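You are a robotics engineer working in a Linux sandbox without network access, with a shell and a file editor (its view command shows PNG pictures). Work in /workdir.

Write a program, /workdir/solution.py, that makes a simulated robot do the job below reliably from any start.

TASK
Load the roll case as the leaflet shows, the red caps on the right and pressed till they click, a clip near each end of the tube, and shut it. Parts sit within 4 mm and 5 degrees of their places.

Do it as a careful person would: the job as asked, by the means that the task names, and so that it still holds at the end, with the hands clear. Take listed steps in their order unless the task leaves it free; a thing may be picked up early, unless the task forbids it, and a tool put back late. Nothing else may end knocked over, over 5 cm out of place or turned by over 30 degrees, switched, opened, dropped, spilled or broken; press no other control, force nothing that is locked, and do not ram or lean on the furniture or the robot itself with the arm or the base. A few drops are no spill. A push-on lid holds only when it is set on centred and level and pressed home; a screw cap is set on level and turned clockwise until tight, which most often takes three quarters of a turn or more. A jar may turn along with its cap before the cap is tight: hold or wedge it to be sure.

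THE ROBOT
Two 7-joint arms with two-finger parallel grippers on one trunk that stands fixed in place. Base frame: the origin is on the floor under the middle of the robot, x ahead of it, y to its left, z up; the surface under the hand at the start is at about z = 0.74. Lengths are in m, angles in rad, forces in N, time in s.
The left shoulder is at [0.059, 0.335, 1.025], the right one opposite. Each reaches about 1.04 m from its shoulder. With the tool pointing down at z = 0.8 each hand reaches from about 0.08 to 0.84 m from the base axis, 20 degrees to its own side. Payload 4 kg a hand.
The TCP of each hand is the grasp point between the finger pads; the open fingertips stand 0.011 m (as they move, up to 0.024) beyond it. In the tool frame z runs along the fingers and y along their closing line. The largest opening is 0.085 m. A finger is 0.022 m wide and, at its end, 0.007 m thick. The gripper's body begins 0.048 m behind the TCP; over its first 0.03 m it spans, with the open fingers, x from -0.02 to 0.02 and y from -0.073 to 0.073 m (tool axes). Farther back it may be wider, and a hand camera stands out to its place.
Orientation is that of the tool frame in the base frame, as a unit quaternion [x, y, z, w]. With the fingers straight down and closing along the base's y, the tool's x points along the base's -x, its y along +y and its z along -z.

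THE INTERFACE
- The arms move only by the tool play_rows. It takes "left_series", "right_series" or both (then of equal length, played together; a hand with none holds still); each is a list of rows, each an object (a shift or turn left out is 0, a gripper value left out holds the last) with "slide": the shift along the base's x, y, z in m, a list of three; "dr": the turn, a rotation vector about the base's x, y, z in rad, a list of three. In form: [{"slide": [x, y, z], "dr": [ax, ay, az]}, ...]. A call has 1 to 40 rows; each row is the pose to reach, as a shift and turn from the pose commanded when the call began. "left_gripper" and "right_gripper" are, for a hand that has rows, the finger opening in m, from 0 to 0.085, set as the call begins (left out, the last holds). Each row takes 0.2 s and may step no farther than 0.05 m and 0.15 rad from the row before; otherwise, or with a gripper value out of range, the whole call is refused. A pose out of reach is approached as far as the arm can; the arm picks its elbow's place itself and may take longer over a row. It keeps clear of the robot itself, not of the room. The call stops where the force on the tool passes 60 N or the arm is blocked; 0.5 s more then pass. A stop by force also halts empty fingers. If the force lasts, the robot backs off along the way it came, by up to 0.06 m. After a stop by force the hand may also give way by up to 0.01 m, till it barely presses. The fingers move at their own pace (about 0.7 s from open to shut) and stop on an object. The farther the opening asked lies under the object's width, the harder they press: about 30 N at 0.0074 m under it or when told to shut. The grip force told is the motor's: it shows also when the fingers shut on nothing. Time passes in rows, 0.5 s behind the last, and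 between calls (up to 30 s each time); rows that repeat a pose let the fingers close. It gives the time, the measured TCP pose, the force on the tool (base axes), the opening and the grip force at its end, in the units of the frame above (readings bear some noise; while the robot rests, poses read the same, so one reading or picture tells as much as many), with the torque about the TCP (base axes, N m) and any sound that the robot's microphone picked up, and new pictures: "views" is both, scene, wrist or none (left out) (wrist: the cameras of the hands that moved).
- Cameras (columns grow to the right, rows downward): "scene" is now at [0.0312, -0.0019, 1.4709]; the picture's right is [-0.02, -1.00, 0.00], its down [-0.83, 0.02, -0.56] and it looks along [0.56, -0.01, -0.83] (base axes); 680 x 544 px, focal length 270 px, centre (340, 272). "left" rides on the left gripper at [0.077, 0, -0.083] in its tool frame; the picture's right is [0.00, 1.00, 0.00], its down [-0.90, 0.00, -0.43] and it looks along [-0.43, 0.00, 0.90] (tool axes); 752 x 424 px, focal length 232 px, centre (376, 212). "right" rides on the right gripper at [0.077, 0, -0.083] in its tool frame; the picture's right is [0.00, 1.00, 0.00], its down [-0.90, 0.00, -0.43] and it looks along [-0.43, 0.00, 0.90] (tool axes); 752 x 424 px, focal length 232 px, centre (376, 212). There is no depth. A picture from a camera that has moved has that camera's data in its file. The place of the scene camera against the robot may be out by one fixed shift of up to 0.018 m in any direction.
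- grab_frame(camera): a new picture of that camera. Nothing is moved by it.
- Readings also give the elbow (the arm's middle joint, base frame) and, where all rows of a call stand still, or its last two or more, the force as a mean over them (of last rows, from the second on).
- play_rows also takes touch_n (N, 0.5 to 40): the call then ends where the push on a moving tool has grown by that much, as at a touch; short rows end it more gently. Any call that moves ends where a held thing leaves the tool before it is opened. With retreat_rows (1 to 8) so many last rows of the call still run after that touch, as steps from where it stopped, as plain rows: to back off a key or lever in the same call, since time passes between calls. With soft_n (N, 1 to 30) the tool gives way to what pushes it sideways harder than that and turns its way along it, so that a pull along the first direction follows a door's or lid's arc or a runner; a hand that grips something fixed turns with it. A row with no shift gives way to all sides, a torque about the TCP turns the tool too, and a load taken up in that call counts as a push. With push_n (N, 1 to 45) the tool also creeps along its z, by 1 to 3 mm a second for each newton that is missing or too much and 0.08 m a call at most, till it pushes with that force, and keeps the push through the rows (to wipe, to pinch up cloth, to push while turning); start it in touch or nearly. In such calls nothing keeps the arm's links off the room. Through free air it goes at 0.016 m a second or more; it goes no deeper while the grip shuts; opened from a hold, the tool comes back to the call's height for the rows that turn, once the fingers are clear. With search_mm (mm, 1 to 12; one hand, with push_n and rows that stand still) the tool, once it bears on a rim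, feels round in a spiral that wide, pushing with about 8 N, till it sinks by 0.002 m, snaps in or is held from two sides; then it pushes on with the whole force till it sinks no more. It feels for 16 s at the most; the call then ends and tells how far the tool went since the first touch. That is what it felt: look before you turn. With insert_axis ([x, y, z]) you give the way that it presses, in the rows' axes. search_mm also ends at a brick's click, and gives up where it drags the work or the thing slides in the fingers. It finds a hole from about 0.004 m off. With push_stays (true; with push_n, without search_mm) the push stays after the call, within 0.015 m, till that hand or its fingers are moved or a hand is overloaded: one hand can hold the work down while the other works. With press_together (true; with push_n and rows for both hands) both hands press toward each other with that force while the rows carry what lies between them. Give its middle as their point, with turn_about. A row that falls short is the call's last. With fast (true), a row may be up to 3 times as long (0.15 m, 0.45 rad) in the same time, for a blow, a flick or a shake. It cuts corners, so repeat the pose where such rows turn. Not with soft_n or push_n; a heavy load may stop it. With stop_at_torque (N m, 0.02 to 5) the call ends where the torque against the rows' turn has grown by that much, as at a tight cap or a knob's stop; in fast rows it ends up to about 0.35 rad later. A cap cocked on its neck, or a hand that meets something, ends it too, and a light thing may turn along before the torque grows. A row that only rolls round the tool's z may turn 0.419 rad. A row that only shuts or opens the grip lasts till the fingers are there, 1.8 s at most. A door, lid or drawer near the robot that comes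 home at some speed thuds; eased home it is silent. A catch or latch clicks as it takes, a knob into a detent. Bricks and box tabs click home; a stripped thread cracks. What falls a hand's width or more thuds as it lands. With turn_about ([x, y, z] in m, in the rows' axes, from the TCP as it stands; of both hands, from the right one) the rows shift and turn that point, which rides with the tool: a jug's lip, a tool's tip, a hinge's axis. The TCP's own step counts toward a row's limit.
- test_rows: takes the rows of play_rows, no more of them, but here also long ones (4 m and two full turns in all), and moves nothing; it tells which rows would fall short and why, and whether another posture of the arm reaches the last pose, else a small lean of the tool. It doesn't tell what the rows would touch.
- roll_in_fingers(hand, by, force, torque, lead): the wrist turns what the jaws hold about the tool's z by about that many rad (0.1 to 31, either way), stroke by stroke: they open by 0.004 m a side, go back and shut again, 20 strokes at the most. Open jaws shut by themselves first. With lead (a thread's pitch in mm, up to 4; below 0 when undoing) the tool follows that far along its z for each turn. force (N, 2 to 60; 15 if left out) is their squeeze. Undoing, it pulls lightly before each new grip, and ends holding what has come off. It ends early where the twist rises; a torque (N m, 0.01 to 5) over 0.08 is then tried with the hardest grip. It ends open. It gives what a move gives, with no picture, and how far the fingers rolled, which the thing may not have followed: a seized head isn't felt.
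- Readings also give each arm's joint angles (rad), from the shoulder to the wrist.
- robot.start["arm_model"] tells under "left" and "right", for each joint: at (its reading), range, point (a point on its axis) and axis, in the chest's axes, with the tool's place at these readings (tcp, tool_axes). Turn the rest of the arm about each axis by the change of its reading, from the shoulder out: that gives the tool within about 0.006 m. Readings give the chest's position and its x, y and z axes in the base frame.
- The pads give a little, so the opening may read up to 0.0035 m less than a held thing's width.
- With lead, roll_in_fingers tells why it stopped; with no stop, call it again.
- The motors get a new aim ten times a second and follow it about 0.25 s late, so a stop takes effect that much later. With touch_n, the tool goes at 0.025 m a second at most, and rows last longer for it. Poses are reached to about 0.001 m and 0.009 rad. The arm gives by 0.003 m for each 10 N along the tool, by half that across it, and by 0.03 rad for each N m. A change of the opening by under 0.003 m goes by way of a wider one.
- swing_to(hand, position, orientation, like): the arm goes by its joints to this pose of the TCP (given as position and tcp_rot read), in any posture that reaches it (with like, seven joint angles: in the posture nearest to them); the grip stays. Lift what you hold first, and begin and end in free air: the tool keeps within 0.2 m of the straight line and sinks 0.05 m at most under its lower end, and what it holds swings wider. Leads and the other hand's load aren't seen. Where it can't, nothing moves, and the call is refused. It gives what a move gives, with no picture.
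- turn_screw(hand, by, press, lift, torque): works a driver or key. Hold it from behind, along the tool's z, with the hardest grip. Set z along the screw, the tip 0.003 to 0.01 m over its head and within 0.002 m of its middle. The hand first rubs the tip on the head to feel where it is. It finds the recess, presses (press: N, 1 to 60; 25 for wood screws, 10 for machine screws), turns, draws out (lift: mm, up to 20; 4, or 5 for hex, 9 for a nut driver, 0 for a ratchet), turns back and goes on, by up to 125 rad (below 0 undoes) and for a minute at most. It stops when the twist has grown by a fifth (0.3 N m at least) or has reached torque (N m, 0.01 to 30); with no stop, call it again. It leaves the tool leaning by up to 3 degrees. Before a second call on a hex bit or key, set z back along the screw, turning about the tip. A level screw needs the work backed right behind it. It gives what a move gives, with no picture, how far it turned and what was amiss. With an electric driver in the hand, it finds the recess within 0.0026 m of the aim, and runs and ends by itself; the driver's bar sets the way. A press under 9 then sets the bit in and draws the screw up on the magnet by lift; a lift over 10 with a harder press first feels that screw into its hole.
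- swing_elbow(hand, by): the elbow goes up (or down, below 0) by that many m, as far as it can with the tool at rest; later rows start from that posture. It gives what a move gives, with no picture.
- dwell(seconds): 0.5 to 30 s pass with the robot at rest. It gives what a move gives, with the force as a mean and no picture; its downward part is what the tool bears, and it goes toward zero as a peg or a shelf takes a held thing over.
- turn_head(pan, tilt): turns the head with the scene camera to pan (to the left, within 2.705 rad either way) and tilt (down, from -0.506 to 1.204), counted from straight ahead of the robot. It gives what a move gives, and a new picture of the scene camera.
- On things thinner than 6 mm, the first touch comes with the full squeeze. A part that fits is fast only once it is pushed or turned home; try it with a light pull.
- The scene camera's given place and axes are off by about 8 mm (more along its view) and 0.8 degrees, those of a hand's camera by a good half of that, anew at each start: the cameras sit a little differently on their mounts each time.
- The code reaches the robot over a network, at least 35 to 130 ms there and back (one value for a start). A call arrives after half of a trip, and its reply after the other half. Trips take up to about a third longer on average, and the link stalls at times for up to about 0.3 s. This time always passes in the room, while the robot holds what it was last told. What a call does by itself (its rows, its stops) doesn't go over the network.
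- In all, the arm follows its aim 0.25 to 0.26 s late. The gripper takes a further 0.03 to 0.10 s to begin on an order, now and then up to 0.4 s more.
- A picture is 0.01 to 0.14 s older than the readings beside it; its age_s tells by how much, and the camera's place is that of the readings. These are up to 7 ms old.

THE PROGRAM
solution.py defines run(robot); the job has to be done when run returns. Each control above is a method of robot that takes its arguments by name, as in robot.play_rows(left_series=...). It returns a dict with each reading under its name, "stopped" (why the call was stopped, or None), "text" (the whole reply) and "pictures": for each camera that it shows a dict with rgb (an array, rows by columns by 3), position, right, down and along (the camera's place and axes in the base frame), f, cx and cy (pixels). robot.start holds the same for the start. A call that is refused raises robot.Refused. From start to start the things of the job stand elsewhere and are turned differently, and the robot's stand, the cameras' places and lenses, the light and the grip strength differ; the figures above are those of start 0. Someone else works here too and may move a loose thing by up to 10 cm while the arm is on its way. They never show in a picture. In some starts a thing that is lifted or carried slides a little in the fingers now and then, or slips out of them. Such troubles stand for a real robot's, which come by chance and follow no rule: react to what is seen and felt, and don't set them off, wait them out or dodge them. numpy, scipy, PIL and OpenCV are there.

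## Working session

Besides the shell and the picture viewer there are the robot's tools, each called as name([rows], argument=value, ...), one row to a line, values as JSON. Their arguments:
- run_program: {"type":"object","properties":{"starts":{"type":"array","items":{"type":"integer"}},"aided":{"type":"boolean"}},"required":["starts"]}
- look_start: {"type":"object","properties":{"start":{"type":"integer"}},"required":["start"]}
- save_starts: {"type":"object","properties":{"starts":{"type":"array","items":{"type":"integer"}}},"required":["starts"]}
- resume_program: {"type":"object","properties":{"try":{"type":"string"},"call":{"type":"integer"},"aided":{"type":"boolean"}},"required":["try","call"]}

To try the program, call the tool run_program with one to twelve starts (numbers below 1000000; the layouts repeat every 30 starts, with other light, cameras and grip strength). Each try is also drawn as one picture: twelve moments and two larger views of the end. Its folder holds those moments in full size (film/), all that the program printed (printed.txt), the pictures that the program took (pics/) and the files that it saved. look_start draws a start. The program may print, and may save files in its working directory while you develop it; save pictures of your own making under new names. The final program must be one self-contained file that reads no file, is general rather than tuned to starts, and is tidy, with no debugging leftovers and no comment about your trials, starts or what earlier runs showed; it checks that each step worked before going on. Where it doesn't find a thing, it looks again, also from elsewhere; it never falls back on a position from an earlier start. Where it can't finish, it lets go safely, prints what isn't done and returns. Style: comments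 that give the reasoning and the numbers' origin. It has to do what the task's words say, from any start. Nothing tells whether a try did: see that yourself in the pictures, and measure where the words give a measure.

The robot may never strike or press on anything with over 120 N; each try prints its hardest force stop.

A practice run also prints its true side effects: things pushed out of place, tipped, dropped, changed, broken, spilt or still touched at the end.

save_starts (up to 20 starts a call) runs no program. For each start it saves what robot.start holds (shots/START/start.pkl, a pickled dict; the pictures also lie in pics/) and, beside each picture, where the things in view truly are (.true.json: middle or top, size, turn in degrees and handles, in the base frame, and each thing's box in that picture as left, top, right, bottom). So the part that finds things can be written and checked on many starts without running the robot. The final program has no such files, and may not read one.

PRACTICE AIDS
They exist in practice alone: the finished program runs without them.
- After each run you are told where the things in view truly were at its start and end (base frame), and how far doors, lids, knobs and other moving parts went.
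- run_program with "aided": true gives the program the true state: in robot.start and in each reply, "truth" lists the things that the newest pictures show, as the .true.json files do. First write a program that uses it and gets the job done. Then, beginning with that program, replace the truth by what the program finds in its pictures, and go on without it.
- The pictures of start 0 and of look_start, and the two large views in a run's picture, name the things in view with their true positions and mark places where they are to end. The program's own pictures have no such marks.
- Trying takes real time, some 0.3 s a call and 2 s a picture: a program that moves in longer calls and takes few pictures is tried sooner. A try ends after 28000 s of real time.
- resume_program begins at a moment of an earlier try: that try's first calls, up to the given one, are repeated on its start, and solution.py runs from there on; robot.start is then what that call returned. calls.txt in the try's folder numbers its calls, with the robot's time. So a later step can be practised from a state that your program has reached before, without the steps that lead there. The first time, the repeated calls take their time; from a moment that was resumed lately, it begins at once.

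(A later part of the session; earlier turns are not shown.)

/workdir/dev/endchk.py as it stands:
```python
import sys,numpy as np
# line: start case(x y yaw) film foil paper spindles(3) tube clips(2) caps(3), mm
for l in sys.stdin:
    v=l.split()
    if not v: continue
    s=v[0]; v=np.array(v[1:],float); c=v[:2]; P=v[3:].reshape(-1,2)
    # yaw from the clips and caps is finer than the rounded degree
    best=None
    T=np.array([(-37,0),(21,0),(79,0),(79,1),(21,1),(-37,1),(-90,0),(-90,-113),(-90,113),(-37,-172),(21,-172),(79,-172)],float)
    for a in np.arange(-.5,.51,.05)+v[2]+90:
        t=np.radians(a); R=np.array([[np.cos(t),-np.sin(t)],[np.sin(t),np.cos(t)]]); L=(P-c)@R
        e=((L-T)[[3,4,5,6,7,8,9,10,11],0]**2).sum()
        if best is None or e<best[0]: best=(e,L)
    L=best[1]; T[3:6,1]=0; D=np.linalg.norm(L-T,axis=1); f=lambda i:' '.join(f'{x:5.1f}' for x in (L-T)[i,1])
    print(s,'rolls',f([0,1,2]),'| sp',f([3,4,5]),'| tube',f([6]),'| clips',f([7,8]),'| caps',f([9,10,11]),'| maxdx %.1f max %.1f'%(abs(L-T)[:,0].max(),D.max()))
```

run_program(starts=[728,734,738,742,752,760,776,783,819,851,887,929])

```text
start 728: the program ran to its end; ended at 1302 s after 975 calls; force stops 0; side effects: none; picture: runs/058_start728/film.png
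truly, at the start (base frame, m): roll case middle [0.631, -0.024, 0.774], turned -102.0 degrees; clear film roll middle [0.533, 0.284, 0.762], turned -90.0 degrees; aluminium foil roll middle [0.533, 0.214, 0.762], turned -90.0 degrees; parchment roll middle [0.534, 0.354, 0.763], turned -90.0 degrees; roll spindle middle [0.569, -0.263, 0.764], turned -91.0 degrees; roll spindle middle [0.568, -0.311, 0.764], turned -91.0 degrees; roll spindle middle [0.568, -0.359, 0.764], turned -91.0 degrees; guide tube middle [0.567, -0.407, 0.764], turned -91.0 degrees; guide clip middle [0.399, 0.128, 0.755], turned -104.0 degrees; guide clip middle [0.414, 0.007, 0.759], turned -92.0 degrees; spindle cap middle [0.412, -0.043, 0.754], turned 88.0 degrees; spindle cap middle [0.41, -0.091, 0.754], turned 88.0 degrees; spindle cap middle [0.347, -0.176, 0.75], turned -135.0 degrees; roll tray middle [0.533, 0.284, 0.745], turned -90.0 degrees; fittings tray middle [0.412, -0.043, 0.745], turned -92.0 degrees; spindle tray middle [0.568, -0.334, 0.752], turned -91.0 degrees
truly, at the end (base frame, m): roll case middle [0.631, -0.024, 0.774], turned -102.0 degrees; clear film roll middle [0.595, -0.016, 0.777], turned -12.0 degrees; aluminium foil roll middle [0.652, -0.027, 0.777], turned -12.0 degrees; parchment roll middle [0.709, -0.041, 0.777], turned -12.0 degrees; roll spindle middle [0.709, -0.04, 0.784], turned 168.0 degrees; roll spindle middle [0.652, -0.028, 0.784], turned 168.0 degrees; roll spindle middle [0.595, -0.016, 0.784], turned 168.0 degrees; guide tube middle [0.544, -0.005, 0.792], turned 168.0 degrees; guide clip middle [0.52, -0.117, 0.791], turned 168.0 degrees; guide clip middle [0.569, 0.107, 0.791], turned -12.0 degrees; spindle cap middle [0.559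, -0.185, 0.784], turned 168.0 degrees; spindle cap middle [0.615, -0.197, 0.784], turned -12.0 degrees; spindle cap middle [0.673, -0.209, 0.784], turned -12.0 degrees; red tea towel middle [0.458, -0.752, 0.758]
truly, parts that move: roll case lid turns from 0 (shut) to 112 (open) degrees: 112 at the start, -0 to 112 on the way, -0 at the end

start 734: the program ran to its end; ended at 1284 s after 1039 calls; force stops 0; side effects: none; picture: runs/058_start734/film.png
truly, at the start (base frame, m): roll case middle [0.626, 0.025, 0.774], turned -102.0 degrees; clear film roll middle [0.572, 0.342, 0.762], turned -89.0 degrees; aluminium foil roll middle [0.573, 0.272, 0.762], turned -89.0 degrees; parchment roll middle [0.571, 0.412, 0.763], turned -89.0 degrees; roll spindle middle [0.551, -0.216, 0.764], turned -92.0 degrees; roll spindle middle [0.55, -0.264, 0.764], turned -92.0 degrees; roll spindle middle [0.548, -0.312, 0.764], turned -92.0 degrees; guide tube middle [0.547, -0.36, 0.764], turned -92.0 degrees; guide clip middle [0.361, 0.18, 0.755], turned 28.0 degrees; guide clip middle [0.431, 0.057, 0.759], turned -150.0 degrees; spindle cap middle [0.408, 0.012, 0.754], turned 91.0 degrees; spindle cap middle [0.409, -0.036, 0.754], turned 91.0 degrees; spindle cap middle [0.34, -0.101, 0.75], turned 89.0 degrees; spindle tray middle [0.549, -0.287, 0.752], turned -92.0 degrees; roll case lid middle [0.781, -0.009, 0.917], turned to 112.0 degrees (shut 0.0, open 112.0); fittings tray middle [0.408, 0.012, 0.745], turned -89.0 degrees
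truly, at the end (base frame, m): roll case middle [0.626, 0.025, 0.774], turned -102.0 degrees; clear film roll middle [0.59, 0.033, 0.777], turned -12.0 degrees; aluminium foil roll middle [0.646, 0.021, 0.777], turned -12.0 degrees; parchment roll middle [0.703, 0.009, 0.777], turned -12.0 degrees; roll spindle middle [0.704, 0.009, 0.784], turned 168.0 degrees; roll spindle middle [0.647, 0.021, 0.784], turned 168.0 degrees; roll spindle middle [0.59, 0.034, 0.784], turned 168.0 degrees; guide tube middle [0.539, 0.043, 0.792], turned 168.0 degrees; guide clip middle [0.515, -0.067, 0.791], turned 168.0 degrees; guide clip middle [0.563, 0.155, 0.791], turned 168.0 degrees; spindle cap middle [0.553, -0.135, 0.784], turned -12.0 degrees; spindle cap middle [0.61, -0.148, 0.784], turned 168.0 degrees; spindle cap middle [0.667, -0.16, 0.784], turned -12.0 degrees; red tea towel middle [0.458, -0.702, 0.758]; blue dish cloth middle [0.69, -0.698, 0.759]
truly, parts that move: roll case lid turns from 0 (shut) to 112 (open) degrees: 112 at the start, -0 to 112 on the way, -0 at the end

start 738: the program ran to its end; ended at 1299 s after 994 calls; force stops 0; side effects: none; picture: runs/058_start738/film.png
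truly, at the start (base frame, m): roll case middle [0.624, -0.037, 0.774], turned -86.0 degrees; clear film roll middle [0.573, 0.298, 0.762], turned -90.0 degrees; aluminium foil roll middle [0.573, 0.228, 0.762], turned -90.0 degrees; parchment roll middle [0.573, 0.368, 0.763], turned -90.0 degrees; roll spindle middle [0.545, -0.267, 0.764], turned -90.0 degrees; roll spindle middle [0.545, -0.315, 0.764], turned -90.0 degrees; roll spindle middle [0.545, -0.363, 0.764], turned -90.0 degrees; guide tube middle [0.545, -0.411, 0.764], turned -90.0 degrees; guide clip middle [0.408, 0.151, 0.755], turned -162.0 degrees; guide clip middle [0.405, 0.03, 0.759], turned -90.0 degrees; spindle cap middle [0.405, -0.02, 0.754], turned 90.0 degrees; spindle cap middle [0.405, -0.068, 0.754], turned 90.0 degrees; spindle cap middle [0.369, -0.186, 0.75], turned -177.0 degrees; spindle tray middle [0.545, -0.339, 0.752], turned -90.0 degrees; roll tray middle [0.573, 0.298, 0.745], turned -90.0 degrees; fittings tray middle [0.405, -0.02, 0.745], turned -90.0 degrees
truly, at the end (base frame, m): roll case middle [0.624, -0.037, 0.774], turned -86.0 degrees; clear film roll middle [0.587, -0.04, 0.776], turned 4.0 degrees; aluminium foil roll middle [0.644, -0.035, 0.777], turned 4.0 degrees; parchment roll middle [0.702, -0.031, 0.777], turned 4.0 degrees; roll spindle middle [0.703, -0.031, 0.784], turned -176.0 degrees; roll spindle middle [0.645, -0.035, 0.784], turned -176.0 degrees; roll spindle middle [0.587, -0.039, 0.784], turned -176.0 degrees; guide tube middle [0.534, -0.044, 0.792], turned -176.0 degrees; guide clip middle [0.542, -0.156, 0.791], turned 4.0 degrees; guide clip middle [0.527, 0.07, 0.791], turned 4.0 degrees; spindle cap middle [0.599, -0.211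, 0.784], turned 4.0 degrees; spindle cap middle [0.657, -0.207, 0.784], turned -174.0 degrees; spindle cap middle [0.714, -0.203, 0.784], turned -176.0 degrees; red tea towel middle [0.458, -0.752, 0.758]; spindle tray middle [0.545, -0.339, 0.752], turned -90.0 degrees
truly, parts that move: roll case lid turns from 0 (shut) to 112 (open) degrees: 112 at the start, -0 to 112 on the way, -0 at the end

start 742: the program ran to its end; ended at 1322 s after 1040 calls; force stops 0; side effects: none; picture: runs/058_start742/film.png
truly, at the start (base frame, m): roll case middle [0.605, -0.116, 0.774], turned -93.0 degrees; clear film roll middle [0.575, 0.204, 0.762], turned -89.0 degrees; aluminium foil roll middle [0.577, 0.134, 0.762], turned -89.0 degrees; parchment roll middle [0.574, 0.274, 0.763], turned -89.0 degrees; roll spindle middle [0.581, -0.348, 0.764], turned -88.0 degrees; roll spindle middle [0.583, -0.396, 0.764], turned -88.0 degrees; roll spindle middle [0.585, -0.444, 0.764], turned -88.0 degrees; guide tube middle [0.587, -0.492, 0.764], turned -88.0 degrees; guide clip middle [0.42, 0.043, 0.755], turned -76.0 degrees; guide clip middle [0.418, -0.078, 0.759], turned -100.0 degrees; spindle cap middle [0.41, -0.128, 0.754], turned 80.0 degrees; spindle cap middle [0.402, -0.175, 0.754], turned 80.0 degrees; spindle cap middle [0.383, -0.228, 0.754], turned 47.0 degrees; roll tray middle [0.575, 0.204, 0.745], turned -89.0 degrees; fittings tray middle [0.41, -0.128, 0.745], turned -100.0 degrees; roll case lid middle [0.763, -0.124, 0.917], turned to 112.0 degrees (shut 0.0, open 112.0)
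truly, at the end (base frame, m): roll case middle [0.605, -0.115, 0.774], turned -93.0 degrees; clear film roll middle [0.568, -0.114, 0.777], turned -3.0 degrees; aluminium foil roll middle [0.626, -0.115, 0.777], turned -3.0 degrees; parchment roll middle [0.684, -0.121, 0.777], turned -4.0 degrees; roll spindle middle [0.684, -0.12, 0.784], turned 177.0 degrees; roll spindle middle [0.627, -0.116, 0.784], turned 177.0 degrees; roll spindle middle [0.569, -0.112, 0.784], turned 177.0 degrees; guide tube middle [0.517, -0.11, 0.792], turned 177.0 degrees; guide clip middle [0.51, -0.224, 0.791], turned 177.0 degrees; guide clip middle [0.523, 0.003, 0.791], turned 177.0 degrees; spindle cap middle [0.559, -0.285, 0.784], turned -3.0 degrees; spindle cap middle [0.617, -0.288, 0.784], turned -3.0 degrees; spindle cap middle [0.674, -0.292, 0.784], turned -3.0 degrees; red tea towel middle [0.458, -0.852, 0.758]; spindle tray middle [0.583, -0.414, 0.752], turned -89.0 degrees
truly, parts that move: roll case lid turns from 0 (shut) to 112 (open) degrees: 112 at the start, -0 to 112 on the way, -0 at the end

start 752: the program ran to its end; ended at 1435 s after 1140 calls; force stops 0; side effects: none; picture: runs/058_start752/film.png
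truly, at the start (base frame, m): roll case middle [0.443, 0.05, 0.774], turned -92.0 degrees; clear film roll middle [0.417, 0.353, 0.762], turned -91.0 degrees; aluminium foil roll middle [0.416, 0.283, 0.762], turned -91.0 degrees; parchment roll middle [0.418, 0.423, 0.763], turned -91.0 degrees; roll spindle middle [0.443, -0.209, 0.764], turned -86.0 degrees; roll spindle middle [0.446, -0.257, 0.764], turned -86.0 degrees; roll spindle middle [0.449, -0.304, 0.764], turned -86.0 degrees; guide tube middle [0.452, -0.352, 0.764], turned -86.0 degrees; guide clip middle [0.255, 0.126, 0.759], turned -90.0 degrees; guide clip middle [0.255, 0.08, 0.759], turned -90.0 degrees; spindle cap middle [0.274, 0.033, 0.754], turned 47.0 degrees; spindle cap middle [0.238, -0.057, 0.754], turned -148.0 degrees; spindle cap middle [0.217, -0.144, 0.75], turned -145.0 degrees; roll case leaflet middle [0.73, 0.4, 0.873], turned -100.0 degrees; roll tray middle [0.417, 0.353, 0.745], turned -91.0 degrees; roll case lid middle [0.602, 0.045, 0.917], turned to 112.0 degrees (shut 0.0, open 112.0)
truly, at the end (base frame, m): roll case middle [0.443, 0.05, 0.774], turned -92.0 degrees; clear film roll middle [0.407, 0.051, 0.776], turned -2.0 degrees; aluminium foil roll middle [0.465, 0.05, 0.777], turned -2.0 degrees; parchment roll middle [0.524, 0.047, 0.777], turned -2.0 degrees; roll spindle middle [0.523, 0.048, 0.784], turned 178.0 degrees; roll spindle middle [0.465, 0.05, 0.784], turned 178.0 degrees; roll spindle middle [0.407, 0.052, 0.784], turned 178.0 degrees; guide tube middle [0.354, 0.052, 0.792], turned 178.0 degrees; guide clip middle [0.35, -0.059, 0.791], turned 178.0 degrees; guide clip middle [0.358, 0.166, 0.791], turned -2.0 degrees; spindle cap middle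 [0.401, -0.121, 0.784], turned -2.0 degrees; spindle cap middle [0.459, -0.123, 0.784], turned 178.0 degrees; spindle cap middle [0.517, -0.125, 0.784], turned 178.0 degrees; red tea towel middle [0.308, -0.702, 0.758]; blue dish cloth middle [0.54, -0.698, 0.759]; roll tray middle [0.417, 0.353, 0.745], turned -91.0 degrees
truly, parts that move: roll case lid turns from 0 (shut) to 112 (open) degrees: 112 at the start, -0 to 112 on the way, -0 at the end

start 760: the program ran to its end; ended at 1312 s after 1124 calls; force stops 0; side effects: none; picture: runs/058_start760/film.png
truly, at the start (base frame, m): roll case middle [0.46, 0.016, 0.774], turned -80.0 degrees; clear film roll middle [0.376, 0.346, 0.762], turned -95.0 degrees; aluminium foil roll middle [0.37, 0.276, 0.762], turned -95.0 degrees; parchment roll middle [0.382, 0.416, 0.763], turned -95.0 degrees; roll spindle middle [0.4, -0.218, 0.764], turned -90.0 degrees; roll spindle middle [0.4, -0.266, 0.764], turned -90.0 degrees; roll spindle middle [0.4, -0.314, 0.764], turned -90.0 degrees; guide tube middle [0.4, -0.362, 0.764], turned -90.0 degrees; guide clip middle [0.263, 0.136, 0.759], turned -94.0 degrees; guide clip middle [0.259, 0.09, 0.759], turned -94.0 degrees; spindle cap middle [0.256, 0.04, 0.754], turned 86.0 degrees; spindle cap middle [0.273, -0.026, 0.754], turned 104.0 degrees; spindle cap middle [0.278, -0.146, 0.75], turned -163.0 degrees; roll case lid middle [0.616, 0.044, 0.917], turned to 112.0 degrees (shut 0.0, open 112.0); roll tray middle [0.376, 0.346, 0.745], turned -95.0 degrees; spindle tray middle [0.4, -0.29, 0.752], turned -90.0 degrees
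truly, at the end (base frame, m): roll case middle [0.46, 0.016, 0.774], turned -80.0 degrees; clear film roll middle [0.422, 0.009, 0.777], turned 10.0 degrees; aluminium foil roll middle [0.48, 0.019, 0.777], turned 10.0 degrees; parchment roll middle [0.537, 0.031, 0.777], turned 10.0 degrees; roll spindle middle [0.538, 0.031, 0.784], turned -170.0 degrees; roll spindle middle [0.48, 0.021, 0.784], turned -170.0 degrees; roll spindle middle [0.423, 0.01, 0.784], turned -170.0 degrees; guide tube middle [0.371, 0.0, 0.792], turned -170.0 degrees; guide clip middle [0.391, -0.111, 0.791], turned -170.0 degrees; guide clip middle [0.351, 0.111, 0.791], turned 10.0 degrees; spindle cap middle [0.453, -0.16, 0.784], turned 10.0 degrees; spindle cap middle [0.51, -0.15, 0.784], turned -170.0 degrees; spindle cap middle [0.568, -0.139, 0.784], turned -170.0 degrees; red tea towel middle [0.308, -0.702, 0.758]; blue dish cloth middle [0.54, -0.697, 0.759]; roll tray middle [0.376, 0.346, 0.745], turned -95.0 degrees
truly, parts that move: roll case lid turns from 0 (shut) to 112 (open) degrees: 112 at the start, -0 to 112 on the way, -0 at the end

start 776: the program ran to its end; ended at 1311 s after 1087 calls; force stops 0; side effects: none; picture: runs/058_start776/film.png
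truly, at the start (base frame, m): roll case middle [0.572, 0.015, 0.774], turned -81.0 degrees; clear film roll middle [0.529, 0.342, 0.762], turned -86.0 degrees; aluminium foil roll middle [0.534, 0.272, 0.762], turned -86.0 degrees; parchment roll middle [0.524, 0.412, 0.763], turned -86.0 degrees; roll spindle middle [0.481, -0.214, 0.764], turned -90.0 degrees; roll spindle middle [0.481, -0.262, 0.764], turned -90.0 degrees; roll spindle middle [0.481, -0.31, 0.764], turned -90.0 degrees; guide tube middle [0.48, -0.358, 0.764], turned -90.0 degrees; guide clip middle [0.307, 0.2, 0.755], turned 79.0 degrees; guide clip middle [0.355, 0.08, 0.759], turned -90.0 degrees; spindle cap middle [0.365, 0.028, 0.754], turned 71.0 degrees; spindle cap middle [0.355, -0.018, 0.754], turned 90.0 degrees; spindle cap middle [0.397, -0.148, 0.75], turned 92.0 degrees; roll case lid middle [0.728, 0.039, 0.917], turned to 112.0 degrees (shut 0.0, open 112.0); roll tray middle [0.529, 0.342, 0.745], turned -86.0 degrees; spindle tray middle [0.481, -0.286, 0.752], turned -90.0 degrees
truly, at the end (base frame, m): roll case middle [0.572, 0.015, 0.774], turned -81.0 degrees; clear film roll middle [0.535, 0.009, 0.777], turned 9.0 degrees; aluminium foil roll middle [0.592, 0.018, 0.776], turned 9.0 degrees; parchment roll middle [0.65, 0.027, 0.777], turned 8.0 degrees; roll spindle middle [0.65, 0.028, 0.784], turned -172.0 degrees; roll spindle middle [0.592, 0.018, 0.784], turned -171.0 degrees; roll spindle middle [0.535, 0.01, 0.784], turned -172.0 degrees; guide tube middle [0.483, 0.001, 0.792], turned -171.0 degrees; guide clip middle [0.5, -0.111, 0.791], turned -171.0 degrees; guide clip middle [0.467, 0.113, 0.791], turned 9.0 degrees; spindle cap middle [0.56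, -0.161, 0.784], turned 8.0 degrees; spindle cap middle [0.618, -0.153, 0.784], turned -171.0 degrees; spindle cap middle [0.675, -0.143, 0.784], turned -171.0 degrees; red tea towel middle [0.408, -0.702, 0.758]; blue dish cloth middle [0.64, -0.697, 0.759]; roll tray middle [0.529, 0.342, 0.745], turned -86.0 degrees
truly, parts that move: roll case lid turns from 0 (shut) to 112 (open) degrees: 112 at the start, -0 to 112 on the way, -0 at the end

start 783: the program ran to its end; ended at 1392 s after 1064 calls; force stops 0; side effects: none; picture: runs/058_start783/film.png
truly, at the start (base frame, m): roll case middle [0.577, -0.114, 0.774], turned -79.0 degrees; clear film roll middle [0.491, 0.2, 0.762], turned -90.0 degrees; aluminium foil roll middle [0.492, 0.13, 0.762], turned -90.0 degrees; parchment roll middle [0.491, 0.27, 0.763], turned -90.0 degrees; roll spindle middle [0.545, -0.37, 0.764], turned -96.0 degrees; roll spindle middle [0.54, -0.417, 0.764], turned -96.0 degrees; roll spindle middle [0.535, -0.465, 0.764], turned -96.0 degrees; guide tube middle [0.53, -0.513, 0.764], turned -96.0 degrees; guide clip middle [0.304, 0.012, 0.755], turned 101.0 degrees; guide clip middle [0.368, -0.062, 0.759], turned -90.0 degrees; spindle cap middle [0.368, -0.112, 0.754], turned 90.0 degrees; spindle cap middle [0.356, -0.201, 0.754], turned 96.0 degrees; spindle cap middle [0.322, -0.28, 0.75], turned -88.0 degrees; spindle tray middle [0.537, -0.441, 0.752], turned -96.0 degrees; roll tray middle [0.491, 0.2, 0.745], turned -90.0 degrees; roll case lid middle [0.733, -0.084, 0.917], turned to 112.0 degrees (shut 0.0, open 112.0)
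truly, at the end (base frame, m): roll case middle [0.577, -0.114, 0.774], turned -79.0 degrees; clear film roll middle [0.541, -0.121, 0.777], turned 10.0 degrees; aluminium foil roll middle [0.598, -0.111, 0.777], turned 11.0 degrees; parchment roll middle [0.655, -0.098, 0.777], turned 11.0 degrees; roll spindle middle [0.654, -0.098, 0.784], turned -169.0 degrees; roll spindle middle [0.597, -0.109, 0.784], turned -169.0 degrees; roll spindle middle [0.541, -0.12, 0.784], turned -169.0 degrees; guide tube middle [0.489, -0.131, 0.792], turned -169.0 degrees; guide clip middle [0.511, -0.242, 0.791], turned 11.0 degrees; guide clip middle [0.468, -0.019, 0.791], turned 11.0 degrees; spindle cap middle [0.572, -0.29, 0.784], turned 11.0 degrees; spindle cap middle [0.629, -0.279, 0.784], turned -169.0 degrees; spindle cap middle [0.686, -0.268, 0.784], turned 11.0 degrees; spindle tray middle [0.537, -0.439, 0.752], turned -96.0 degrees; red tea towel middle [0.408, -0.852, 0.758]
truly, parts that move: roll case lid turns from 0 (shut) to 112 (open) degrees: 112 at the start, -0 to 112 on the way, -0 at the end

start 819: the program ran to its end; ended at 1282 s after 1064 calls; force stops 0; side effects: none; picture: runs/058_start819/film.png
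truly, at the start (base frame, m): roll case middle [0.499, -0.028, 0.774], turned -86.0 degrees; clear film roll middle [0.45, 0.3, 0.762], turned -90.0 degrees; aluminium foil roll middle [0.45, 0.23, 0.762], turned -90.0 degrees; parchment roll middle [0.45, 0.37, 0.763], turned -90.0 degrees; roll spindle middle [0.462, -0.261, 0.764], turned -91.0 degrees; roll spindle middle [0.46, -0.309, 0.764], turned -91.0 degrees; roll spindle middle [0.459, -0.357, 0.764], turned -91.0 degrees; guide tube middle [0.458, -0.405, 0.764], turned -91.0 degrees; guide clip middle [0.265, 0.124, 0.755], turned -17.0 degrees; guide clip middle [0.302, -0.007, 0.759], turned -87.0 degrees; spindle cap middle [0.305, -0.057, 0.754], turned 93.0 degrees; spindle cap middle [0.307, -0.105, 0.754], turned 93.0 degrees; spindle cap middle [0.31, -0.153, 0.754], turned 93.0 degrees; spindle tray middle [0.46, -0.332, 0.752], turned -91.0 degrees; roll case lid middle [0.657, -0.016, 0.917], turned to 112.0 degrees (shut 0.0, open 112.0); roll tray middle [0.45, 0.3, 0.745], turned -90.0 degrees
truly, at the end (base frame, m): roll case middle [0.5, -0.028, 0.774], turned -86.0 degrees; clear film roll middle [0.463, -0.031, 0.777], turned 4.0 degrees; aluminium foil roll middle [0.52, -0.026, 0.777], turned 4.0 degrees; parchment roll middle [0.577, -0.022, 0.777], turned 4.0 degrees; roll spindle middle [0.578, -0.021, 0.784], turned -176.0 degrees; roll spindle middle [0.521, -0.026, 0.784], turned -176.0 degrees; roll spindle middle [0.463, -0.03, 0.784], turned -176.0 degrees; guide tube middle [0.411, -0.036, 0.792], turned -176.0 degrees; guide clip middle [0.419, -0.148, 0.791], turned -176.0 degrees; guide clip middle [0.403, 0.077, 0.791], turned 4.0 degrees; spindle cap middle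 [0.476, -0.202, 0.784], turned 4.0 degrees; spindle cap middle [0.534, -0.198, 0.784], turned -176.0 degrees; spindle cap middle [0.591, -0.194, 0.784], turned -176.0 degrees; red tea towel middle [0.358, -0.752, 0.758]; blue dish cloth middle [0.59, -0.747, 0.759]; spindle tray middle [0.46, -0.334, 0.752], turned -91.0 degrees
truly, parts that move: roll case lid turns from 0 (shut) to 112 (open) degrees: 112 at the start, -0 to 112 on the way, -0 at the end

start 851: the program ran to its end; ended at 1347 s after 1033 calls; force stops 0; side effects: none; picture: runs/058_start851/film.png
truly, at the start (base frame, m): roll case middle [0.56, 0.046, 0.774], turned -94.0 degrees; clear film roll middle [0.489, 0.353, 0.762], turned -91.0 degrees; aluminium foil roll middle [0.487, 0.283, 0.762], turned -91.0 degrees; parchment roll middle [0.49, 0.423, 0.763], turned -91.0 degrees; roll spindle middle [0.51, -0.222, 0.764], turned -82.0 degrees; roll spindle middle [0.517, -0.269, 0.764], turned -82.0 degrees; roll spindle middle [0.523, -0.317, 0.764], turned -82.0 degrees; guide tube middle [0.53, -0.365, 0.764], turned -82.0 degrees; guide clip middle [0.364, 0.194, 0.755], turned 33.0 degrees; guide clip middle [0.361, 0.071, 0.759], turned -90.0 degrees; spindle cap middle [0.361, 0.021, 0.754], turned 90.0 degrees; spindle cap middle [0.3, -0.021, 0.75], turned -76.0 degrees; spindle cap middle [0.286, -0.119, 0.75], turned -27.0 degrees; roll tray middle [0.489, 0.353, 0.745], turned -91.0 degrees; spindle tray middle [0.52, -0.293, 0.752], turned -82.0 degrees; roll case lid middle [0.718, 0.035, 0.917], turned to 112.0 degrees (shut 0.0, open 112.0)
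truly, at the end (base frame, m): roll case middle [0.56, 0.046, 0.774], turned -94.0 degrees; clear film roll middle [0.523, 0.049, 0.777], turned -4.0 degrees; aluminium foil roll middle [0.58, 0.044, 0.777], turned -4.0 degrees; parchment roll middle [0.639, 0.04, 0.776], turned -4.0 degrees; roll spindle middle [0.639, 0.042, 0.784], turned 176.0 degrees; roll spindle middle [0.581, 0.046, 0.784], turned 176.0 degrees; roll spindle middle [0.523, 0.05, 0.784], turned 176.0 degrees; guide tube middle [0.47, 0.054, 0.792], turned 176.0 degrees; guide clip middle [0.462, -0.059, 0.791], turned -4.0 degrees; guide clip middle [0.479, 0.165, 0.791], turned -4.0 degrees; spindle cap middle [0.51, -0.122, 0.784], turned -4.0 degrees; spindle cap middle [0.568, -0.127, 0.784], turned -4.0 degrees; spindle cap middle [0.626, -0.131, 0.784], turned -4.0 degrees; red tea towel middle [0.408, -0.702, 0.758]; blue dish cloth middle [0.64, -0.698, 0.759]; roll tray middle [0.489, 0.353, 0.745], turned -91.0 degrees
truly, parts that move: roll case lid turns from 0 (shut) to 112 (open) degrees: 112 at the start, -0 to 112 on the way, -0 at the end
the spindle cap has been moved

start 887: the program ran to its end; ended at 1328 s after 1039 calls; force stops 0; side effects: none; picture: runs/058_start887/film.png
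truly, at the start (base frame, m): roll case middle [0.563, 0.008, 0.774], turned -88.0 degrees; clear film roll middle [0.553, 0.302, 0.762], turned -89.0 degrees; aluminium foil roll middle [0.554, 0.232, 0.762], turned -89.0 degrees; parchment roll middle [0.553, 0.372, 0.763], turned -89.0 degrees; roll spindle middle [0.524, -0.265, 0.764], turned -87.0 degrees; roll spindle middle [0.526, -0.313, 0.764], turned -87.0 degrees; roll spindle middle [0.528, -0.361, 0.764], turned -87.0 degrees; guide tube middle [0.531, -0.409, 0.764], turned -87.0 degrees; guide clip middle [0.3, 0.176, 0.755], turned -30.0 degrees; guide clip middle [0.287, 0.071, 0.755], turned 163.0 degrees; spindle cap middle [0.36, -0.014, 0.754], turned 88.0 degrees; spindle cap middle [0.358, -0.062, 0.754], turned 88.0 degrees; spindle cap middle [0.362, -0.128, 0.754], turned -151.0 degrees; roll case lid middle [0.721, 0.012, 0.917], turned to 112.0 degrees (shut 0.0, open 112.0); roll tray middle [0.553, 0.302, 0.745], turned -89.0 degrees; spindle tray middle [0.527, -0.337, 0.752], turned -87.0 degrees
truly, at the end (base frame, m): roll case middle [0.563, 0.008, 0.774], turned -88.0 degrees; clear film roll middle [0.525, 0.006, 0.777], turned 2.0 degrees; aluminium foil roll middle [0.585, 0.008, 0.777], turned 2.0 degrees; parchment roll middle [0.641, 0.013, 0.776], turned 2.0 degrees; roll spindle middle [0.642, 0.011, 0.784], turned -178.0 degrees; roll spindle middle [0.584, 0.009, 0.784], turned -178.0 degrees; roll spindle middle [0.526, 0.008, 0.784], turned -178.0 degrees; guide tube middle [0.473, 0.004, 0.792], turned -178.0 degrees; guide clip middle [0.476, -0.11, 0.791], turned -178.0 degrees; guide clip middle [0.47, 0.117, 0.791], turned -178.0 degrees; spindle cap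 middle [0.531, -0.165, 0.784], turned 2.0 degrees; spindle cap middle [0.589, -0.164, 0.784], turned 1.0 degrees; spindle cap middle [0.647, -0.162, 0.784], turned 2.0 degrees; red tea towel middle [0.408, -0.752, 0.758]; blue dish cloth middle [0.64, -0.747, 0.759]; spindle tray middle [0.527, -0.338, 0.752], turned -87.0 degrees
truly, parts that move: roll case lid turns from 0 (shut) to 112 (open) degrees: 112 at the start, -0 to 112 on the way, -0 at the end

start 929: the program ran to its end; ended at 1466 s after 1193 calls; force stops 0; side effects: none; picture: runs/058_start929/film.png
truly, at the start (base frame, m): roll case middle [0.488, -0.003, 0.774], turned -89.0 degrees; clear film roll middle [0.461, 0.305, 0.762], turned -93.0 degrees; aluminium foil roll middle [0.457, 0.235, 0.762], turned -93.0 degrees; parchment roll middle [0.464, 0.375, 0.763], turned -93.0 degrees; roll spindle middle [0.449, -0.243, 0.764], turned -82.0 degrees; roll spindle middle [0.456, -0.291, 0.764], turned -82.0 degrees; roll spindle middle [0.463, -0.338, 0.764], turned -82.0 degrees; guide tube middle [0.47, -0.386, 0.764], turned -82.0 degrees; guide clip middle [0.295, 0.158, 0.755], turned 7.0 degrees; guide clip middle [0.298, 0.022, 0.759], turned -91.0 degrees; spindle cap middle [0.297, -0.028, 0.754], turned 89.0 degrees; spindle cap middle [0.296, -0.076, 0.754], turned 89.0 degrees; spindle cap middle [0.295, -0.124, 0.754], turned 89.0 degrees; roll case lid middle [0.647, -0.001, 0.917], turned to 112.0 degrees (shut 0.0, open 112.0); roll tray middle [0.461, 0.305, 0.745], turned -93.0 degrees; spindle tray middle [0.459, -0.314, 0.752], turned -82.0 degrees
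truly, at the end (base frame, m): roll case middle [0.488, -0.003, 0.774], turned -89.0 degrees; clear film roll middle [0.451, -0.003, 0.777], turned 1.0 degrees; aluminium foil roll middle [0.51, -0.004, 0.776], turned 1.0 degrees; parchment roll middle [0.568, -0.002, 0.777], turned 1.0 degrees; roll spindle middle [0.567, -0.001, 0.784], turned -179.0 degrees; roll spindle middle [0.51, -0.002, 0.784], turned -179.0 degrees; roll spindle middle [0.452, -0.002, 0.784], turned -179.0 degrees; guide tube middle [0.399, -0.003, 0.792], turned -179.0 degrees; guide clip middle [0.4, -0.117, 0.791], turned -179.0 degrees; guide clip middle [0.398, 0.11, 0.791], turned -179.0 degrees; spindle cap middle [0.453, -0.175, 0.784], turned 0.0 degrees; spindle cap middle [0.512, -0.175, 0.784], turned 0.0 degrees; spindle cap middle [0.57, -0.174, 0.784], turned 1.0 degrees; red tea towel middle [0.358, -0.752, 0.758]; blue dish cloth middle [0.59, -0.748, 0.759]; spindle tray middle [0.459, -0.313, 0.752], turned -82.0 degrees
truly, parts that move: roll case lid turns from 0 (shut) to 112 (open) degrees: 112 at the start, -0 to 112 on the way, -0 at the end
```

```bash
cd /workdir && for d in runs/058_*; do echo "== $d"; cat $d/printed.txt; done; python dev/endchk.py <<E
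728 631 -24 -102 595 -16 652 -27 709 -41 709 -40 652 -28 595 -16 544 -5 520 -117 569 107 559 -185 615 -197 673 -209
734 626 25 -102 590 33 646 21 703 9 704 9 647 21 590 34 539 43 515 -67 563 155 553 -135 610 -148 667 -160
738 624 -37 -86 587 -40 644 -35 702 -31 703 -31 645 -35 587 -39 534 -44 542 -156 527 70 599 -211 657 -207 714 -203
742 605 -115 -93 568 -114 626 -115 684 -121 684 -120 627 -116 569 -112 517 -110 510 -224 523 3 559 -285 617 -288 674 -292
752 443 50 -92 407 51 465 50 524 47 523 48 465 50 407 52 354 52 350 -59 358 166 401 -121 459 -123 517 -125
760 460 16 -80 422 9 480 19 537 31 538 31 480 21 423 10 371 0 391 -111 351 111 453 -160 510 -150 568 -139
776 572 15 -81 535 9 592 18 650 27 650 28 592 18 535 10 483 1 500 -111 467 113 560 -161 618 -153 675 -143
783 577 -114 -79 541 -121 598 -111 655 -98 654 -98 597 -109 541 -120 489 -131 511 -242 468 -19 572 -290 629 -279 686 -268
819 500 -28 -86 463 -31 520 -26 577 -22 578 -21 521 -26 463 -30 411 -36 419 -148 403 77 476 -202 534 -198 591 -194
851 560 46 -94 523 49 580 44 639 40 639 42 581 46 523 50 470 54 462 -59 479 165 510 -122 568 -127 626 -131
887 563 8 -88 525 6 585 8 641 13 642 11 584 9 526 8 473 4 476 -110 470 117 531 -165 589 -164 647 -162
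929 488 -3 -89 451 -3 510 -4 568 -2 567 -1 510 -2 452 -2 399 -3 400 -117 398 110 453 -175 512 -175 570 -174
E
```

```text
== runs/058_start728
== runs/058_start734
== runs/058_start738
== runs/058_start742
== runs/058_start752
== runs/058_start760
== runs/058_start776
== runs/058_start783
== runs/058_start819
== runs/058_start851
the spindle cap has been moved
== runs/058_start887
== runs/058_start929
728 rolls   0.3   1.5  -0.3 | sp   0.7   0.5   0.3 | tube   0.3 | clips  -1.2   2.1 | caps  -0.5  -0.5  -0.1 | maxdx 1.9 max 2.8
734 rolls   0.2   0.3   0.7 | sp   0.9   0.5   1.2 | tube  -0.9 | clips  -0.5   0.7 | caps   0.2  -0.5  -0.1 | maxdx 1.2 max 1.5
738 rolls  -0.5   0.6   0.7 | sp   0.6   0.6   0.5 | tube  -0.9 | clips  -0.1   0.3 | caps   0.1   0.1   0.3 | maxdx 0.9 max 1.1
742 rolls  -1.0   1.2  -1.6 | sp  -0.7   0.2   1.0 | tube   0.2 | clips  -1.1   0.3 | caps  -0.3  -0.1  -0.9 | maxdx 1.9 max 1.9
752 rolls  -0.1   0.7  -0.5 | sp   0.4   0.7   0.9 | tube  -0.7 | clips   1.2   0.4 | caps  -0.2  -0.4  -0.7 | maxdx 2.1 max 2.1
760 rolls  -0.3  -0.5   1.4 | sp   1.2   1.5   0.5 | tube  -0.3 | clips  -0.1  -0.5 | caps  -0.1  -0.2   0.6 | maxdx 1.6 max 1.7
776 rolls  -0.5   0.0   0.3 | sp   1.3   0.0   0.5 | tube  -0.7 | clips  -1.0  -0.6 | caps  -0.3  -1.0   0.5 | maxdx 0.9 max 1.3
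783 rolls  -0.3  -0.9   1.4 | sp   1.6   1.2   0.7 | tube  -0.5 | clips  -0.7   0.4 | caps  -0.1   0.3   0.6 | maxdx 1.6 max 1.7
819 rolls  -0.3   0.5   0.3 | sp   1.3   0.5   0.7 | tube  -1.5 | clips  -0.7  -1.2 | caps   0.2  -0.0  -0.2 | maxdx 1.8 max 1.8
851 rolls   0.2  -0.5   0.0 | sp   2.0   1.6   1.2 | tube   1.2 | clips   0.9  -0.5 | caps   0.7   0.1   0.5 | maxdx 0.9 max 2.0
887 rolls  -0.9  -0.6   2.8 | sp   0.7   0.4   1.1 | tube  -1.4 | clips  -2.4  -1.4 | caps  -0.0  -0.7  -0.3 | maxdx 1.0 max 2.9
929 rolls   0.5  -1.3  -0.1 | sp   0.9   0.7   1.5 | tube   1.2 | clips   0.2   1.2 | caps   0.5  -0.3  -0.1 | maxdx 1.6 max 2.0
```

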